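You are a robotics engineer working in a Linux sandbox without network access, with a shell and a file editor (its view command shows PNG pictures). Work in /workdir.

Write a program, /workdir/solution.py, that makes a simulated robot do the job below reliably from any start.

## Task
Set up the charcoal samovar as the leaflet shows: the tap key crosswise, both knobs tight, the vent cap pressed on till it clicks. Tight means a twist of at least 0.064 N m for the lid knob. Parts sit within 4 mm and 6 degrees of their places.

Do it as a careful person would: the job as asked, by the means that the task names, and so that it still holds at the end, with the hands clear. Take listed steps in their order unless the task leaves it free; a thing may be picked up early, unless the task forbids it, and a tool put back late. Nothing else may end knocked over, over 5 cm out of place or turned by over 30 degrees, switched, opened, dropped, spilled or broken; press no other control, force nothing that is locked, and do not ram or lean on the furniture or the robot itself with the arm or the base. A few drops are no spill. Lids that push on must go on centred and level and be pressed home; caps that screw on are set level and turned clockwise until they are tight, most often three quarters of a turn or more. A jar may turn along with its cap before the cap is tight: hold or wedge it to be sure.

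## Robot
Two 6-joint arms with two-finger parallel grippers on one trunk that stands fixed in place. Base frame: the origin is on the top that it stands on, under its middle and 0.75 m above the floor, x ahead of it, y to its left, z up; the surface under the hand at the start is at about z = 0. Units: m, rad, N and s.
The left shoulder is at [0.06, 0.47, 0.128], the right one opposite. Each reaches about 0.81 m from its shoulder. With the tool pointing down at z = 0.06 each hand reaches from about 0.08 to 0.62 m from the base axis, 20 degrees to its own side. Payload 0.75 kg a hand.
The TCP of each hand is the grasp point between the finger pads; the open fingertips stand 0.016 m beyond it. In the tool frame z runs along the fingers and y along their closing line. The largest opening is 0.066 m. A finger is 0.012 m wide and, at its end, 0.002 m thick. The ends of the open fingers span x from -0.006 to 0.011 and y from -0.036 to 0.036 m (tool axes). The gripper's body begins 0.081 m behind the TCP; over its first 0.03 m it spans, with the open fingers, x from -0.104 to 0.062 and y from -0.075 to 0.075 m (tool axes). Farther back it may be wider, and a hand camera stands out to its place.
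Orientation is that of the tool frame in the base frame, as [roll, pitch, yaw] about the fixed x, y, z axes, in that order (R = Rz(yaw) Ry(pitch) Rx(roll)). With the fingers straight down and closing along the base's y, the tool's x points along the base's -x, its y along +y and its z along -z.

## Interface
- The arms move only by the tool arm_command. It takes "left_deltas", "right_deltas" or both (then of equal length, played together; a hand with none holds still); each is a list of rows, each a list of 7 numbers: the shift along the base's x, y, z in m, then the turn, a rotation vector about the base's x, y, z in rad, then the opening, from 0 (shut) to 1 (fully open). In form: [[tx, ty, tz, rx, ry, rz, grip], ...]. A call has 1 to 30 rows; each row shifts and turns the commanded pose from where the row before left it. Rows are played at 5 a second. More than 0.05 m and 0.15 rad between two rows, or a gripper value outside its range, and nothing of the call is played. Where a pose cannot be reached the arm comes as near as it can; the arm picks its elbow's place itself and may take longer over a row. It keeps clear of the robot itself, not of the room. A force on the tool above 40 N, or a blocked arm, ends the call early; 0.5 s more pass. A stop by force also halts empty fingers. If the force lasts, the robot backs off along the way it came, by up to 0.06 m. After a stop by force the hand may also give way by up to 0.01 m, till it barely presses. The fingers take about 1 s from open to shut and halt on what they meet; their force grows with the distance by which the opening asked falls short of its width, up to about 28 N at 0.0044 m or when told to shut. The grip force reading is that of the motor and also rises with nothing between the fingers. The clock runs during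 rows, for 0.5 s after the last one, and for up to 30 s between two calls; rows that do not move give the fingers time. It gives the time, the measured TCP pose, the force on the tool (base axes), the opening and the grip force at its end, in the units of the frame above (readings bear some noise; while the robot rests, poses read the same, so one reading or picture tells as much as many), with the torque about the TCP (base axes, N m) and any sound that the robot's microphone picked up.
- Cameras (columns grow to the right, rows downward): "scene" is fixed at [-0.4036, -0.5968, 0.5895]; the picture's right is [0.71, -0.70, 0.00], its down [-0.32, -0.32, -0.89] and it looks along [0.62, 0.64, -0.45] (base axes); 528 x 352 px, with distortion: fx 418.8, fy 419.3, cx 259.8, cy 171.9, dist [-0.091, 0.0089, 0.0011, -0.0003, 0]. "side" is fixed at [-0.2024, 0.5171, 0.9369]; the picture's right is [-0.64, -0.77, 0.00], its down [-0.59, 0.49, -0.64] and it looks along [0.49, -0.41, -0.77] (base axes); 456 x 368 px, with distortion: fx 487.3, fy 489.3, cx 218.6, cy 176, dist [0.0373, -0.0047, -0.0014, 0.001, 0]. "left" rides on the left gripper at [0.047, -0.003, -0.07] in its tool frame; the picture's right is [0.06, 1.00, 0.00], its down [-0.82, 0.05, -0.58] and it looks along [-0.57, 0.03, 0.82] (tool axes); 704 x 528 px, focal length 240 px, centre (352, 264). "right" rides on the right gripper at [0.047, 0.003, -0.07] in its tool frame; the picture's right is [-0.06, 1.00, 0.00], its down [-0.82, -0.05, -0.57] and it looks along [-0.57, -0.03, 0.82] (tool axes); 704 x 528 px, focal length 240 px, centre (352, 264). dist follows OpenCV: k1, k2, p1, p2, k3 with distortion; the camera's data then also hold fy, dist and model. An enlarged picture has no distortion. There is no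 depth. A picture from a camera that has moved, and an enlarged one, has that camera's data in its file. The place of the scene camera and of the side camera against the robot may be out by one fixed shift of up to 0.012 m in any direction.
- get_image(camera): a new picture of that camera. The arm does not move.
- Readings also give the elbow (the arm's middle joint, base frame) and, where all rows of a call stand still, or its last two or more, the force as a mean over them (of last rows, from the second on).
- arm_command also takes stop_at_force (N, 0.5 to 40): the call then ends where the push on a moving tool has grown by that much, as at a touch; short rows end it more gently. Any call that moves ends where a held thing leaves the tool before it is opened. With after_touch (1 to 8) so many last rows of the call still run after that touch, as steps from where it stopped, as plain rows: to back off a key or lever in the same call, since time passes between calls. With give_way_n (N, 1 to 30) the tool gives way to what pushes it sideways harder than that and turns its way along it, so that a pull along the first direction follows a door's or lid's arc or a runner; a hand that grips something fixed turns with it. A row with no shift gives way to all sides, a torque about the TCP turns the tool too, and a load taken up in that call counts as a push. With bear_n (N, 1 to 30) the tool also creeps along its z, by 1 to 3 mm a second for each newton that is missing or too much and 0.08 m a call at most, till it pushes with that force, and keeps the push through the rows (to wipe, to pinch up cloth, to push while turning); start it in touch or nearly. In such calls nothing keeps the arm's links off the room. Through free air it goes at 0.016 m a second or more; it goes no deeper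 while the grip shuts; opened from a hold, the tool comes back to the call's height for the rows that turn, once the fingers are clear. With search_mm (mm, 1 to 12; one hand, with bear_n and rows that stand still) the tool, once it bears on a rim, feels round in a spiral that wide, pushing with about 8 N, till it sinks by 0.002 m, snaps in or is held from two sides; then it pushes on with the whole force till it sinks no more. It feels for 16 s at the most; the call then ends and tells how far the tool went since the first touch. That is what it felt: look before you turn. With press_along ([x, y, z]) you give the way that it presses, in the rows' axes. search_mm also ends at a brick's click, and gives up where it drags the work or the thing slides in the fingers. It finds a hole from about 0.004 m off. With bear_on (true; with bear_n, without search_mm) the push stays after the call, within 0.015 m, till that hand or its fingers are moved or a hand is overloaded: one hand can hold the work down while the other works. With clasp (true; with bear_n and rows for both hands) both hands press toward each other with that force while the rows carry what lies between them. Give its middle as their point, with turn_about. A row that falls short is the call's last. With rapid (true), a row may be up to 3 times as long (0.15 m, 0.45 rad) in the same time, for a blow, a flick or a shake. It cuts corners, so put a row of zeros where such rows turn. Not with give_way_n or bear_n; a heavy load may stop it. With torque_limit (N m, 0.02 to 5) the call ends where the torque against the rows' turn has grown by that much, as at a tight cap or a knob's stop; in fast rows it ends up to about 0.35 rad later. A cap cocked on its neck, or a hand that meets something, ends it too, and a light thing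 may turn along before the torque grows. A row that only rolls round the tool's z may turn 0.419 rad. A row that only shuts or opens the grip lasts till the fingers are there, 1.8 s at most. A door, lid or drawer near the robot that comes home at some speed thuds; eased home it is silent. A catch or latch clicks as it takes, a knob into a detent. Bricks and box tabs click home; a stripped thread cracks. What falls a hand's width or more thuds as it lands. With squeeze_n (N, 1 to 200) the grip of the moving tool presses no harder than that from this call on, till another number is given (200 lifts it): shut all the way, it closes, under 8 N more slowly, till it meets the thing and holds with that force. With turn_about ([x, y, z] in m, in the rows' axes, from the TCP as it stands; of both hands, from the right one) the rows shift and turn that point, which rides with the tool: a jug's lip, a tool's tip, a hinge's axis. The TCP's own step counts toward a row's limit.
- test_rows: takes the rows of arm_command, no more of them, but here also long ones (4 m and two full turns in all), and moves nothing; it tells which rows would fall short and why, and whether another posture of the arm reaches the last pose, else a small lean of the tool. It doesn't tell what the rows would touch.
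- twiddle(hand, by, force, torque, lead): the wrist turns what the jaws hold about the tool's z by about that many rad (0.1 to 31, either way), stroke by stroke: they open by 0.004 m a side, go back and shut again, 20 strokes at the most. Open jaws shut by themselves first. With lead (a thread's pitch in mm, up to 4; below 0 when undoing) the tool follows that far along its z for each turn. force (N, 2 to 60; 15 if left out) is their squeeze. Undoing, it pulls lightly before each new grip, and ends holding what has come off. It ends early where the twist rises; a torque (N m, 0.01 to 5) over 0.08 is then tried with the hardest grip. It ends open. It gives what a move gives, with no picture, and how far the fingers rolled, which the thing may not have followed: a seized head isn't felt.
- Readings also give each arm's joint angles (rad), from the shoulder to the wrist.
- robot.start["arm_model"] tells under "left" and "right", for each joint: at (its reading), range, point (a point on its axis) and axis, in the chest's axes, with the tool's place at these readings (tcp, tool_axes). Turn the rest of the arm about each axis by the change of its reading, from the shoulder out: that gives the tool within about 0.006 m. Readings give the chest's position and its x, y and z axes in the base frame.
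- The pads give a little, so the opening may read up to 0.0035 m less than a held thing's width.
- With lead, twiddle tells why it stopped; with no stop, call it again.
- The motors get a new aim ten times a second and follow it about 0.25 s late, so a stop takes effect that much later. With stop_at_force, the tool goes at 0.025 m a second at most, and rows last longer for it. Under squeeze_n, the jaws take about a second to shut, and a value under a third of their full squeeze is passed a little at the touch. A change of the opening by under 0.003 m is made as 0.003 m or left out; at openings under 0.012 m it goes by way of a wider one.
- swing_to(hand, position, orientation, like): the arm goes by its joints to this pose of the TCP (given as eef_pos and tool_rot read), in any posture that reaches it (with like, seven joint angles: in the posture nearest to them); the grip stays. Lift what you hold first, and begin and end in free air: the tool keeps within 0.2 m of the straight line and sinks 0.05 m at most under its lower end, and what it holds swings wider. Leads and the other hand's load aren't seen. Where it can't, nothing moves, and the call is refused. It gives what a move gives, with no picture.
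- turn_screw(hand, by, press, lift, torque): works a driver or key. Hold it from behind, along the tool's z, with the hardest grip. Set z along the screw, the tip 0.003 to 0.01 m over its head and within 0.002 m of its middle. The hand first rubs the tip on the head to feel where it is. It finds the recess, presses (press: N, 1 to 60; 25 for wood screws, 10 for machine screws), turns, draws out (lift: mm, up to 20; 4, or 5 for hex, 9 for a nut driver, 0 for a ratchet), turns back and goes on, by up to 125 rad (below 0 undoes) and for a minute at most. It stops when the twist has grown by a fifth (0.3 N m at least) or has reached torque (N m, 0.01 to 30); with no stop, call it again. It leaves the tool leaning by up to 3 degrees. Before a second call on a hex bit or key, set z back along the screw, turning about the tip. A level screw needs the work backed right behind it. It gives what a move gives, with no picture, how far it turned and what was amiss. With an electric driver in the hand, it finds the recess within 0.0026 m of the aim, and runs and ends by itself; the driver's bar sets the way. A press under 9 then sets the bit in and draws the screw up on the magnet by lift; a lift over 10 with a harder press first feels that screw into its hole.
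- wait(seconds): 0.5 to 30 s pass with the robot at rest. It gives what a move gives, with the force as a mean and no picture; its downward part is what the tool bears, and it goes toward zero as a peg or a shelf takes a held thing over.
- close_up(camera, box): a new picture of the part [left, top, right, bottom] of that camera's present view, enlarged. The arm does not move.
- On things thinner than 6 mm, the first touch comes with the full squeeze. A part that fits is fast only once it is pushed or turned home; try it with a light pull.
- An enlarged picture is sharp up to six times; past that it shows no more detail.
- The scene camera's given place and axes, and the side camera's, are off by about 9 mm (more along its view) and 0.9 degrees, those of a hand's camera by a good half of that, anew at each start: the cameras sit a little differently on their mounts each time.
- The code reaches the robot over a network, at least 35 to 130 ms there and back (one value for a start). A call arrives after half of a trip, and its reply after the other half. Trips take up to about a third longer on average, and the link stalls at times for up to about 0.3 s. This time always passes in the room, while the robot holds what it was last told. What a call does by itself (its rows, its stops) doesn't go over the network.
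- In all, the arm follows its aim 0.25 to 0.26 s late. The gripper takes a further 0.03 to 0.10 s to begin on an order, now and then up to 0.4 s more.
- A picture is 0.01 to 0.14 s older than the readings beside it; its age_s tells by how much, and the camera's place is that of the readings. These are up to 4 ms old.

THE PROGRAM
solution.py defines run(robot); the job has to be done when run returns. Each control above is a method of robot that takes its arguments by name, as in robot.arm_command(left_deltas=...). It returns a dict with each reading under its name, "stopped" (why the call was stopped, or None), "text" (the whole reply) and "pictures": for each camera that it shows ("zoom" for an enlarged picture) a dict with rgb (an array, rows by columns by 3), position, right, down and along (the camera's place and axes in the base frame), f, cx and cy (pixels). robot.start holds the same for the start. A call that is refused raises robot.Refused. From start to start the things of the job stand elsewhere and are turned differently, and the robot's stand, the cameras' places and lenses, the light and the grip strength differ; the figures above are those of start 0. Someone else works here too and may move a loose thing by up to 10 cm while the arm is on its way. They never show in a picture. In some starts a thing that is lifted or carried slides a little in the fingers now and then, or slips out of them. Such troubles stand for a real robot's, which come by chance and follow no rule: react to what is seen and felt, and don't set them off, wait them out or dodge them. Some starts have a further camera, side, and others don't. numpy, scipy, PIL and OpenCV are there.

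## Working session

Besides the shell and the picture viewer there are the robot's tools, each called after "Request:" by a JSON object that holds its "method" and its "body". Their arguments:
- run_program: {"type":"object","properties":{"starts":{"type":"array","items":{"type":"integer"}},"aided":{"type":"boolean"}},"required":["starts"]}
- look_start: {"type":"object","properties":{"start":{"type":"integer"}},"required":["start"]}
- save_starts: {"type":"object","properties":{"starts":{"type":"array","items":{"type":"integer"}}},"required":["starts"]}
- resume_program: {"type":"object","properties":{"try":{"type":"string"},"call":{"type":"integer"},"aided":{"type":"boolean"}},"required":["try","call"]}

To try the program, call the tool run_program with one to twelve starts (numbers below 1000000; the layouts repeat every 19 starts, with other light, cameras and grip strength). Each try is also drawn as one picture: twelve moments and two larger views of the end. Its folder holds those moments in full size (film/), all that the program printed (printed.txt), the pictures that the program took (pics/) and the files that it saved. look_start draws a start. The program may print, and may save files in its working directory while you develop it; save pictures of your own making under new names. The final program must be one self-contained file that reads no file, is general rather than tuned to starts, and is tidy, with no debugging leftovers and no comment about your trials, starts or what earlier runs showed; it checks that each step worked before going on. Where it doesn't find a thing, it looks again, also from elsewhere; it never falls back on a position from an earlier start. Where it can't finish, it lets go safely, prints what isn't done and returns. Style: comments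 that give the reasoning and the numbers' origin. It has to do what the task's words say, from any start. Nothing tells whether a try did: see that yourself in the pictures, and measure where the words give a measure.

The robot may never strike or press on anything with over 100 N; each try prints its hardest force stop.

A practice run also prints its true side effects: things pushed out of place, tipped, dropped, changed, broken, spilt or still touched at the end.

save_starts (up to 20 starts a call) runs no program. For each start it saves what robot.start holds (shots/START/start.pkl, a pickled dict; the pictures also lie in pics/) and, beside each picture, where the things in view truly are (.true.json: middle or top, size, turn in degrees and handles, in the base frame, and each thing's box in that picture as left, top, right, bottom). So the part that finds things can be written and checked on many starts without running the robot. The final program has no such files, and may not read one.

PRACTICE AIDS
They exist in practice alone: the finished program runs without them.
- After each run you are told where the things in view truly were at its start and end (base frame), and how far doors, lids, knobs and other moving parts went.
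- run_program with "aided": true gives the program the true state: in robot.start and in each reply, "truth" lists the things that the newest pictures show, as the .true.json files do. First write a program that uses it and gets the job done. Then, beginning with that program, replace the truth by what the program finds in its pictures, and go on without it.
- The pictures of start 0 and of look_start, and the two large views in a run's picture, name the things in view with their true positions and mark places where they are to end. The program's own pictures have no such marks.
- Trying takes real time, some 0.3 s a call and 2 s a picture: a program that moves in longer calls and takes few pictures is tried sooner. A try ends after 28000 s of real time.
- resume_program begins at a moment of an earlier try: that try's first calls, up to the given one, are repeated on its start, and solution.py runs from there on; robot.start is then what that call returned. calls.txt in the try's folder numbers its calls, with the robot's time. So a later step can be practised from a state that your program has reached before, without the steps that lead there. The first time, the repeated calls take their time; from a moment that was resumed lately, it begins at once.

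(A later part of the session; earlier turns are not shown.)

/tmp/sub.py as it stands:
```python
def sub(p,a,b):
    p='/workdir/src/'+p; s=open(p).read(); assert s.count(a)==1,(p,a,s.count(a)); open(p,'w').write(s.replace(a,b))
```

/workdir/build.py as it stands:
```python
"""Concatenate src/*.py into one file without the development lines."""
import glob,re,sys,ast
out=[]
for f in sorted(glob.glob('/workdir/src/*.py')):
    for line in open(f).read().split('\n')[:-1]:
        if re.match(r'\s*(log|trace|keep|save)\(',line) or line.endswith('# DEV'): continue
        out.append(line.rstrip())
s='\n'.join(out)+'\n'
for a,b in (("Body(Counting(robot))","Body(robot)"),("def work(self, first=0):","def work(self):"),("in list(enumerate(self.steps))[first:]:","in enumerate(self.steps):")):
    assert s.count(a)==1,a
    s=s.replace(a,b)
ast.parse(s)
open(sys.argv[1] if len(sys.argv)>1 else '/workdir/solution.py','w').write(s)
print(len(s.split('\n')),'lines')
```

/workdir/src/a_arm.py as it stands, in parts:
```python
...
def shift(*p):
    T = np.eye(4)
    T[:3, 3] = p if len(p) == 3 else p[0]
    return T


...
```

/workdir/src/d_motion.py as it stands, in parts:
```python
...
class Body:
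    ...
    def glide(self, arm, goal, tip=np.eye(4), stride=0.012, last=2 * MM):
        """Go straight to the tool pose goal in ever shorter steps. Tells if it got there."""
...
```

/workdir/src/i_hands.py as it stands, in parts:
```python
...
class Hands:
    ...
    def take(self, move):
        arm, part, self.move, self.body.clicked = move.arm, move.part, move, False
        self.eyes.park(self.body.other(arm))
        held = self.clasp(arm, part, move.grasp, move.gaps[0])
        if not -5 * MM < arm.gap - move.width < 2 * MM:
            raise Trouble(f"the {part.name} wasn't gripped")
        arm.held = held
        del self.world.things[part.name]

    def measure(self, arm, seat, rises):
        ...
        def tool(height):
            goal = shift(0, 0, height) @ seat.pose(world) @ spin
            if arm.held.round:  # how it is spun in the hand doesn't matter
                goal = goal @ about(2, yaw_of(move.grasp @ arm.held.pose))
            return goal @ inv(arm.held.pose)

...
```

```bash
cd /workdir; python3 - <<'E'
import sys; sys.path.insert(0,'/tmp')
from sub import sub
sub('i_hands.py',"""                    arm.held = held
                    body.glide(arm, shift(0, 0, above[2, 3] - arm.tool()[2, 3] + 3 * MM) @ arm.tool(), held.pose, 4 * MM)
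""","""                    arm.held, rise = held, above[2, 3] - arm.tool()[2, 3] + 3 * MM
                    body.glide(arm, shift(0, 0, rise) @ arm.tool(), held.pose, 4 * MM)
""")
E
python3 build.py /tmp/sol_v5.py; python3 /tmp/lint.py /tmp/sol_v5.py; sed -n 1,480p /tmp/sol_v5.py
```

```text
2191 lines
unused in search {'score'}
unused in edges {'eye'}
unused in __init__ {'sums'}
undefined set()
long []
"""Sets up the charcoal samovar as its leaflet shows.

The arms are soft and read their own place wrongly by degrees, so all is done by sight:

1. Both hand cameras survey the table. Features that their pictures share give the arms' errors.
2. Each part is found by its colour, and measured by fitting its shape to the edges in close-ups.
3. A planner picks the hand and a grasp that suits both where the part lies and where it goes.
   If there is none, the part is set down on the board on the way and taken anew.
4. While one hand holds a part over its seat, the other looks at both from the side.
5. For screwing and pressing, the free hand holds the samovar by a handle.
6. Every step is checked in new close-ups, and begun again if it went wrong.

Units are m, rad and N, except that the sizes of shapes are in mm.
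"""

import contextlib
import copy
import itertools

import cv2
import numpy as np
from scipy.spatial import ConvexHull
from scipy.spatial.transform import Rotation

MM = 1e-3
DEG = np.pi / 180
UP = np.array([0.0, 0.0, 1.0])
DOWN = np.diag([-1.0, 1.0, -1.0, 1.0])  # fingers straight down, closing along y
FULL_GAP = 0.066


class Trouble(Exception):
    """A step went wrong in a way that a fresh look and another try may mend."""


# ---------------------------------------------------------------- poses (4 x 4 matrices)

def shift(*p):
    T = np.eye(4)
    T[:3, 3] = p if len(p) == 3 else p[0]
    return T


def turn(vector):
    T = np.eye(4)
    T[:3, :3] = Rotation.from_rotvec(vector).as_matrix()
    return T


def about(axis, angle):
    """The turn about the x, y or z axis (0, 1, 2); many angles give many poses."""
    angle = np.asarray(angle, float)
    T = np.zeros(angle.shape + (4, 4))
    i, j = (axis + 1) % 3, (axis + 2) % 3
    T[..., axis, axis] = T[..., 3, 3] = 1
    T[..., i, i] = T[..., j, j] = np.cos(angle)
    T[..., j, i], T[..., i, j] = np.sin(angle), -np.sin(angle)
    return T


def inv(T):
    return np.linalg.inv(T)


def apply(T, points):
    return np.asarray(points, float) @ T[:3, :3].T + T[:3, 3]


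def unit(v):
    return v / np.maximum(np.linalg.norm(v, axis=-1, keepdims=True), 1e-12)


def wrap(angle):
    return (angle + np.pi) % (2 * np.pi) - np.pi


def between(A, B):
    """The shift and the rotation vector that take pose A to pose B, in base axes."""
    rotation = Rotation.from_matrix(B[..., :3, :3] @ np.swapaxes(A[..., :3, :3], -1, -2))
    return np.concatenate([B[..., :3, 3] - A[..., :3, 3], rotation.as_rotvec()], -1)


def moved(T, step):
    """The converse of between."""
    return shift(T[:3, 3] + step[:3]) @ turn(step[3:]) @ shift(-T[:3, 3]) @ T


def aligning(a, b):
    """The shortest turn that takes direction a to direction b."""
    axis = np.cross(a, b)
    if np.linalg.norm(axis) < 1e-9:
        axis = np.cross(a, [0.6, 0.8, 0.01])
    return turn(unit(axis) * np.arccos(np.clip(unit(a) @ unit(b), -1, 1)))


def levelled(T, pivot):
    """The pose set upright, about a point given in its own frame."""
    return shift(apply(T, pivot)) @ about(2, yaw_of(T)) @ shift(-pivot)


def tilt_of(T):
    return np.arccos(np.clip(T[2, 2], -1, 1))


def yaw_of(T):
    return np.arctan2(T[1, 0] - T[0, 1], T[0, 0] + T[1, 1])


# ---------------------------------------------------------------- one arm

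class Arm:
    """Kinematics of one arm, as its motors read (nominal) and as it truly stands (tool)."""

    STIFFNESS = np.array([43, 265, 227, 10, 37, 13])  # N m/rad
    # The hand cameras' stated places in the tool frame, with more digits than the data sheet's.
    CAMERA = {"left": shift(0.0473, -0.0028, -0.0700) @ turn([-0.4908, -0.4618, 1.4599]),
              "right": shift(0.0473, 0.0030, -0.0704) @ turn([-0.4695, -0.4983, 1.5747])}

    def __init__(self, name, start):
        self.name = name
        model = start["arm_model"][name]
        joints = [0, 1, 3, 4, 5, 6]  # the third of the seven listed joints is rigid
        point, at = np.array(model["point"]), np.array(model["at"])
        # One arm is the other's mirror image: its waist and both rolls count the other way.
        mirror = np.sign(model["axis"][0][2])
        self.signs = np.array([mirror, 1, 1, mirror, 1, mirror])
        self.mirror = np.where([1, 0, 0, 1, 0, 1], np.sign(point[1][1]), 1)
        self.shoulder = point[1] + start["chest position"]
        upper = point[3] - point[1]
        self.upper = np.linalg.norm(upper)
        self.crank = np.arctan2(upper @ np.cross(model["axis"][1], UP), upper[2]) - at[1]
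        self.fore = np.linalg.norm(point[5] - point[3])
        self.hand = np.linalg.norm(model["tcp"] - point[5])
        # Stay off the stops, and off the straight elbow and wrist, where a pose no longer
        # tells the joints where to go.
        self.low, self.high = (np.array(model["range"])[joints] + [0.09, -0.09]).T
        self.low[2], self.low[4] = self.crank + 0.2, 0.2
        self.errors = np.zeros(17)
        self.cast = np.zeros(3)    # of its camera's colours
        self.read(start)
        self.aim = self.q.copy()   # the joint angles that the motors are told
        self.sure = False          # whether that is known exactly
        self.slack = np.zeros(6)   # where each aim lies in its friction band, -1 to 1
        self.opening = 1.0
        self.held = None

    def chain(self, q):
        """Frames of the elbow, the wrist and the tool for one or many sets of joint angles."""
        q = np.moveaxis(np.asarray(q), -1, 0)
        elbow = (shift(self.shoulder) @ about(2, q[0]) @ about(1, q[1] + self.crank)
                 @ shift(0, 0, self.upper))
        wrist = elbow @ about(1, q[2] - self.crank) @ shift(0, 0, self.fore) @ about(2, q[3])
        return elbow, wrist, wrist @ about(1, q[4]) @ about(2, q[5]) @ shift(0, 0, self.hand)

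    def nominal(self, q):
        return self.chain(q)[2]

    def base(self, errors):
        return (shift(self.shoulder + errors[12:15]) @ turn([*errors[15:17], 0])
                @ shift(-self.shoulder))

    def tool(self, q=None, errors=None):
        """The true tool pose. errors: 6 joint zeros, 6 of the camera's mount, 5 of the base."""
        errors = self.errors if errors is None else errors
        return self.base(errors) @ self.nominal((self.q if q is None else q) + errors[:6])

    def mount(self, errors=None):
        errors = self.errors if errors is None else errors
        return moved(self.CAMERA[self.name], errors[6:12])

    def solve(self, T, spare=0):
        """Joint angles for one or many true tool poses; NaN where a joint is more than spare out of its range."""
        T = inv(self.base(self.errors)) @ T
        x, y, z = np.moveaxis(T[..., :3, 3] - self.hand * T[..., :3, 2] - self.shoulder, -1, 0)
        waist, out = np.arctan2(y, x), np.hypot(x, y)
        cosine = (out ** 2 + z ** 2 - self.upper ** 2 - self.fore ** 2) / (2 * self.upper * self.fore)
        bend = np.arccos(np.clip(cosine, -1, 1))
        lean = np.arctan2(out, z) - np.arctan2(self.fore * np.sin(bend),
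                                               self.upper + self.fore * np.cos(bend))
        M = about(1, -lean - bend) @ about(2, -waist) @ T
        q = np.stack([waist, lean - self.crank, bend + self.crank,
                      np.arctan2(M[..., 1, 2], M[..., 0, 2]), np.arccos(np.clip(M[..., 2, 2], -1, 1)),
                      np.arctan2(M[..., 2, 1], -M[..., 2, 0])], -1) - self.errors[:6]
        return np.where(((q >= self.low - spare) & (q <= self.high + spare)).all(-1, keepdims=True), q, np.nan)

    def fold(self, q):
        """How near the gripper's housing, which stands out to one side, swings to the forearm's axis."""
        back = np.transpose([*itertools.product((-0.055, -0.08, -0.11), (-0.027, 0, 0.027), [self.hand - 0.138])])
        x, y, z = np.moveaxis((about(1, q[..., 4]) @ about(2, q[..., 5]))[..., :3, :3] @ back, -2, 0)
        return np.sqrt(x ** 2 + y ** 2 + np.maximum(z + 0.06, 0) ** 2).min(-1)

    def strain(self, q):
        """A cost for postures that leave a joint too little travel for corrections."""
        return (4 * np.maximum(0, 0.25 - np.minimum(q - self.low, self.high - q)).sum(-1)
                + 100 * np.maximum(0, 0.055 - self.fold(q)))

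    def overhang(self, q):
        """How far out from the shoulder the hand's weight hangs."""
        return np.linalg.norm((apply(self.nominal(q), [0, 0, -0.12]) - self.shoulder)[:2])

    def band(self, q):
        """Half the width of the band in which each joint's friction holds it against its motor (rad).

        Bands and sag were measured by moving the joints to and fro. The shoulder's grow with its load.
        """
        return np.array([2.5, 5.5 + 28 * self.overhang(q), 7, 4, 4.5, 4]) * 1e-3

    def lead(self, q, slack):
        """The aims at which the joints stand at q with this slack."""
        return q + self.band(q) * slack - np.array([0, 60 * self.overhang(q) - 5, 8.5, 0, 0, 0]) * 1e-3

    def gauge(self):
        """Mend the shoulder's slack by how far it lags: its band is wide enough to show that to a third.

        As the elbow straightens, the robot's aims for it scatter, and the shoulder's by half as
        much the other way. That drops out of the sum.
        """
        lag = self.aim - self.lead(self.q, self.slack)
        wrong = (lag[1] + lag[2] / 2) / self.band(self.q)[1]
        self.slack[1] = np.clip(self.slack[1] + wrong - np.clip(wrong, -0.3, 0.3), -1, 1)

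    def jacobian(self, q, tail=np.eye(4)):
        return between(self.nominal(q) @ tail, self.nominal(q + 1e-5 * np.eye(6)) @ tail).T / 1e-5

    def refined(self, q, pose, tail=np.eye(4)):
        """Joint readings come in steps of 1.5 mrad; a reported pose is finer and mends them."""
        weight = np.array([1 / 0.15e-3] * 3 + [1 / 0.4e-3] * 3)
        J = self.jacobian(q, tail) * weight[:, None]
        miss = between(self.nominal(q) @ tail, pose) * weight
        return q + np.linalg.solve(J.T @ J + np.eye(6) / 1e-3 ** 2, J.T @ miss)

    def read(self, reply):
        pose = shift(reply[self.name + "_eef_pos"])
        pose[:3, :3] = Rotation.from_euler("xyz", reply[self.name + "_tool_rot"]).as_matrix()
        self.q = self.refined(np.delete(reply[self.name + "_joint angles"], 2) * self.signs, pose)
        self.gap = reply[self.name + "_finger_gap"]
        self.force = np.linalg.norm(reply[self.name + "_contact_force"])  # up to 15 N of it is friction


# ---------------------------------------------------------------- shapes (their sizes in mm)

def spread(a, b, spacing):
    """Points along the straight pieces from a[i] to b[i], and the piece of each."""
    counts = np.ceil(np.linalg.norm(b - a, axis=1) / spacing).astype(int)
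    piece = np.repeat(np.arange(len(a)), counts)
    share = (np.arange(len(piece)) - (np.cumsum(counts) - counts)[piece] + 0.5) / counts[piece]
    return a[piece] + share[:, None] * (b - a)[piece], piece


def around(r, angle, z):
    return np.stack(np.broadcast_arrays(r * np.cos(angle), r * np.sin(angle), z), -1)


def within(points, centre, radius):
    return (points - centre) ** 2 @ np.ones(3) < radius ** 2


class Turned:
    """A solid of revolution: radius, height, radius, height ... from below, outward and up."""

    def __init__(self, outline, at=np.eye(4), rims=True):
        self.at, self.back = at, inv(at)
        self.outline = outline = np.reshape(outline, (-1, 2)) * MM
        self.normals = unit((np.roll(outline, -1, 0) - outline)[:, ::-1] * [1, -1])
        self.rims = rims
        middle = [0, (outline[:, 1].min() + outline[:, 1].max()) / 2]
        self.centre = apply(at, [0, *middle])
        self.radius = np.linalg.norm(outline - middle, axis=1).max()
        # The signed distance over the half section, as a table.
        self.cell = max(0.12 * MM, self.radius / 500)
        self.corner = np.array([0, outline[:, 1].min() - 0.02])
        self.last = ((outline.max(0) + 0.02 - self.corner) / self.cell).astype(int)
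        filled = cv2.fillPoly(np.zeros(self.last[::-1] + 1, np.uint8),
                              [np.rint((outline - self.corner) / self.cell).astype(np.int32)], 1)
        self.table = self.cell * (cv2.distanceTransform(1 - filled, cv2.DIST_L2, 0)
                                  - cv2.distanceTransform(filled, cv2.DIST_L2, 0))

    def placed(self, T):
        twin = copy.copy(self)
        twin.at, twin.back, twin.centre = T @ self.at, inv(T @ self.at), apply(T, self.centre)
        return twin

    def distance(self, points):
        p = apply(self.back, points)
        r, z = np.hypot(p[..., 0], p[..., 1]) / self.cell, (p[..., 2] - self.corner[1]) / self.cell
        column, row = np.minimum(r, self.last[0]), np.clip(z, 0, self.last[1])
        return (self.table[(row + 0.5).astype(int), (column + 0.5).astype(int)]
                + np.hypot(r - column, z - row) * self.cell)

    def circles(self, outline, spacing):
        angle, ring = spread(np.zeros((len(outline), 1)), 2 * np.pi * outline[:, :1], spacing)
        return angle[:, 0] / outline[ring, 0], ring

    def skin(self, spacing):
        outline = np.vstack([self.outline, spread(self.outline, np.roll(self.outline, -1, 0), spacing)[0]])
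        angle, ring = self.circles(outline, spacing)
        return apply(self.at, around(outline[ring, 0], angle, outline[ring, 1]))

    def pieces(self):
        """Sets of points whose convex hulls together cover the solid."""
        rings = apply(self.at, around(self.outline[:, :1], np.arange(16) * np.pi / 8, self.outline[:, 1:]))
        return np.hstack([rings, np.roll(rings, -1, 0)])[self.normals[:, 0] > 0]

    def edges(self, eye, spacing):
        """Points and directions of the creases, and of the outline as seen from the eye."""
        eye, outline, normals = apply(self.back, eye), self.outline, self.normals
        away, bearing = np.hypot(*eye[:2]) + 1e-9, np.arctan2(eye[1], eye[0])
        angle, ring = self.circles(outline, spacing)
        sight = np.c_[away * np.cos(angle - bearing), np.full(len(ring), eye[2])] - outline[ring]
        facing = [(sight * n).sum(1) > 0 for n in (normals[ring], normals[ring - 1])]
        crease = (normals[ring] * normals[ring - 1]).sum(1) < np.cos(35 * DEG)
        keep = ((facing[0] != facing[1]) | (crease & facing[0])) & self.rims
        points = [around(outline[ring, 0], angle, outline[ring, 1])[keep]]
        ways = [around(1, angle + np.pi / 2, 0)[keep]]
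        # A cone's outline is the two lines along which the line of sight grazes it.
        place, side = spread(outline, np.roll(outline, -1, 0), spacing)
        n = normals[side]
        cosine = ((place * n).sum(1) - n[:, 1] * eye[2]) / (n[:, 0] * away + 1e-12)
        keep = (abs(cosine) < 1) & (place[:, 0] > 0)
        for sign in (-1, 1):
            angle = bearing + sign * np.arccos(cosine[keep])
            points.append(around(place[keep, 0], angle, place[keep, 1]))
            ways.append(around(-n[keep, 1], angle, n[keep, 0]))
        return apply(self.at, np.vstack(points)), np.vstack(ways) @ self.at[:3, :3].T


class Hull:
    """The convex solid round some corners."""

    def __init__(self, corners):
        corners = np.array(corners, float) * MM
        hull = ConvexHull(corners)
        self.planes = np.unique(hull.equations.round(6), axis=0)
        self.centre = (corners.min(0) + corners.max(0)) / 2
        self.radius = np.linalg.norm(corners - self.centre, axis=1).max()
        ends = [np.delete(hull.simplices[face], k)
                for face, k in itertools.product(range(len(hull.simplices)), range(3))
                if face < hull.neighbors[face, k]
                and hull.equations[face, :3] @ hull.equations[hull.neighbors[face, k], :3] < 0.98]
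        self.ends = corners[np.transpose(ends)]

    def distance(self, points):
        return (self.planes[:, :3] @ points.reshape(-1, 3).T + self.planes[:, 3:]).max(0).reshape(points.shape[:-1])

    def skin(self, spacing):
        return np.vstack([spread(*self.ends, spacing)[0], np.unique(np.vstack(self.ends), axis=0)])

    def pieces(self):
        return [self.skin(0.02)]

    def edges(self, eye, spacing):
        points, piece = spread(*self.ends, spacing)
        return points, unit(self.ends[1] - self.ends[0])[piece]


def block(x, y, z):
    return Hull(list(itertools.product(x, y, z)))


def pipe(radius, *course):
    """Round bars from each point of the course to the next."""
    course = np.array(course, float)
    return [Turned([0, 0, radius, 0, radius, length, 0, length], shift(a * MM) @ aligning(UP, b - a), False)
            for a, b, length in zip(course, course[1:], np.linalg.norm(np.diff(course, axis=0), axis=1))]


class Thing:
    """Some solids with a pose. Its z is its axis, from its underside up."""

    def __init__(self, name, solids, colour=None, tilts=(0,), grips=(), symmetry=15):
        self.name, self.solids, self.pose = name, solids, np.eye(4)
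        self.colour = colour
        self.tilts = np.array(tilts) * DEG  # at which it can lie on a table
        self.grips = grips                  # each: height and width (mm), cost, and the bearings if not all will do
        self.symmetry = symmetry            # it looks the same after a turn of so many degrees
        self.round, self.skins = len(solids) == 1, {}
        self.rough = False                  # only its place is known, not how it lies
        self.centre = max(solids, key=lambda solid: solid.radius).centre
        self.radius = max(np.linalg.norm(s.centre - self.centre) + s.radius for s in solids)

    def at(self, pose, name=None, rough=False):
        twin = copy.copy(self)
        twin.pose, twin.name, twin.rough = pose, name or self.name, rough
        return twin

    def joined(self, part):
        """The thing with a part made fast on it as it stands."""
        solids = self.solids + [solid.placed(inv(self.pose) @ part.pose) for solid in part.solids]
        return Thing(self.name, solids, self.colour, self.tilts / DEG, self.grips, self.symmetry).at(self.pose)

    @property
    def middle(self):
        return apply(self.pose, self.centre)

    def skin(self, spacing):
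        if spacing not in self.skins:
            self.skins[spacing] = np.vstack([solid.skin(spacing) for solid in self.solids])
        return self.skins[spacing]

    def distance(self, points, limit=0.06):
        """Signed distances of some points from the thing, as far as they are below the limit."""
        if self.rough:
            return np.minimum(np.linalg.norm(points - self.middle, axis=1) - self.radius, limit)
        result = np.full(len(points), float(limit))
        near = np.flatnonzero(within(points, self.middle, self.radius + limit))
        local = apply(inv(self.pose), points[near])
        for solid in self.solids if len(near) else []:
            close = within(local, solid.centre, solid.radius + limit)
            result[near[close]] = np.minimum(result[near[close]], solid.distance(local[close]))
        return result

    def hides(self, points, eye, margin=-0.3 * MM):
        """Which of the points does the thing, grown by the margin, hide from the eye?"""
        back = inv(self.pose)
        points, eye = apply(back, points), apply(back, eye)
        length = np.linalg.norm(eye - points, axis=1)
        way = (eye - points) / length[:, None]
        hidden = np.zeros(len(points), bool)
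        for solid in self.solids:
            nearest = ((solid.centre - points) * way).sum(1)
            chord = (solid.radius + max(margin, 0)) ** 2 - ((solid.centre - points) ** 2).sum(1) + nearest ** 2
            chord = np.sqrt(np.maximum(chord, 0))
            rays = np.flatnonzero(~hidden & (chord > 0) & (nearest + chord > 0) & (nearest - chord < length))
            if len(rays):
                first = np.maximum(nearest - chord, 0.6 * MM)[rays, None]
                last = np.minimum(nearest + chord, length - 0.02)[rays, None]
                steps = np.linspace(0, 1, int(min(solid.radius / MM + 8, 48))) ** 1.5
                along = (first + (last - first) * steps)[..., None] * way[rays, None]
                hidden[rays] = (solid.distance(points[rays, None] + along) < margin).any(1)
        return hidden


# ---------------------------------------------------------------- the parts and the robot
# All sizes were measured in close-ups from the calibrated hand cameras. In the finished samovar
# every part stands upright with its frame parallel to the samovar's, whose tap points along -x.

STUD = 0.054    # the studs stand this far to either side of the chimney,
VENT = 0.0513   # the vent this far toward the tap,
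SOCKET = 0.120  # and the tap's socket this far out

BRASS, RED, BLACK = range(3)

BOARD_HALF = np.array([0.15, 0.31])
BOARD = Thing("board", [block(*np.outer(BOARD_HALF / MM, (-1, 1)), (-8, 0))])
STAND = Thing("key stand", [Turned([7.5, 0, 19, 0, 19, 24.5, 18, 25.5, 7.5, 25.5], shift(-0.095, 0.125, 0))])
SAMOVAR = Thing("samovar", [
    Turned([0, 12, 46.5, 12, 31.4, 28, 31.4, 52, 34, 58, 49, 67, 63, 78, 70.5, 86, 75, 92, 75, 93.5,
            76.3, 95, 75, 96.5, 75, 162.5, 76.3, 164, 75, 165.5, 75, 169.5, 70.8, 177, 71.5, 178, 71.5, 187,
            66.3, 187, 66.3, 179.5, 71, 168, 71, 100, 50, 70, 21.7, 70, 21.7, 233, 20.5, 234, 18, 234,
            18, 100, 0, 100]),
    Turned([0, 85, 9, 85, 11.8, 89, 11.8, 117, 8.6, 117, 7.3, 115.5, 7.3, 92, 0, 92], shift(-SOCKET, 0, 0)),
    block((-51, 51), (-51, 51), (9, 14)),
    *[bar for x in (-45, 45) for y in (-45, 45) for bar in pipe(9, (x, y, 0), (x, y, 9))],
    *pipe(7, (-73, 0, 103), (-109, 0, 103)), *pipe(5, (-130, 0, 103), (-147, 0, 99), (-153, 0, 79)),
    *[bar for side in (-1, 1) for bar in pipe(8, (-30, 104 * side, 152), (30, 104 * side, 152))],
    *[bar for side in (-1, 1) for x in (-25, 25) for bar in pipe(3, (x, 70 * side, 152), (x, 98 * side, 152))]],
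    BRASS)
HANDLE = Thing("handle", pipe(8, (0, 0, 0), (0, 0, 60)), grips=[(30, 16, 0)])
KEY = Thing("tap key", [
    Turned([0, 0, 7, 0, 7, 23, 11, 23, 11, 27, 0, 27]),
    Hull([(x, side * y, z) for x in (-2.75, 2.75) for side in (-1, 1)
          for y, z in ((5, 27), (18, 43), (14, 55), (0, 61))])],
    BRASS, (0, 103), [(46, 5.5, 0, 90, 270), (24.5, 22, 4), (9, 14, 5)], 180)  # blade; if it lies flat, collar or stem
LID = Thing("ring lid", [
    Turned([23, 8, 62, 8, 62, 0, 65, 0, 65, 8, 73.9, 8, 73.9, 9.4, 72.3, 11, 69, 11, 68, 11.7, 67, 11, 37, 11,
            36, 11.7, 35, 11, 27.9, 11, 27.9, 27.8, 27, 28.7, 23, 28.7]),
    *[Turned([0, 11, 2.5, 11, 2.5, 20.4, 1.4, 21.6, 0, 21.6], shift(0, y, 0)) for y in (STUD, -STUD)],
    Turned([0, 11, 4, 11, 4, 18.9, 2.6, 20.3, 0, 20.3], shift(-VENT, 0, 0))],
    BRASS, (0, 7), [(22, 55.8, 0)], 360)
KNOB = Thing("knob", [Turned([3.6, 0, 8, 0, 8, 12.9, 12.5, 16.6, 12.5, 27.4, 5.8, 32.1, 0, 32.1, 0, 14, 3.2, 14])],
             BLACK, (0, 79, 92, 105, 180), [(23, 25, 0), (5, 16, 4)])
CAP = Thing("vent cap", [Turned([5.3, 0, 8.45, 0, 8.45, 14.7, 3.1, 18, 3.5, 21, 2.7, 22, 0, 22, 0, 12, 4.4, 12,
                                 4.4, 0.7])], BRASS, (0, 78, 90, 102), [(10, 16.9, 0), (13.5, 16.9, 2)])
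CROWN = Thing("crown", [
    Turned([22.8, 0, 27.3, 0, 27.3, 27, 31, 29, 31, 38.9, 28.7, 38.9, 27.8, 38, 27.8, 32, 22.8, 32])],
    BRASS, (0, 14, 85, 180), [(34, 62, 0), (16, 54.6, 0)])
POT = Thing("teapot", [
    Turned([0, 0, 25.6, 0, 25.6, 6.4, 35, 11.5, 41.5, 19, 45, 33, 43, 45.5, 37.4, 56.5, 26.9, 64.5, 26.9, 75,
            23, 75, 23, 60, 0, 60]),
    *pipe(3.4, (0, -34.5, 53.5), (0, -60.6, 59), (0, -70.7, 43), (0, -59, 24.2), (0, -41, 23)),
```

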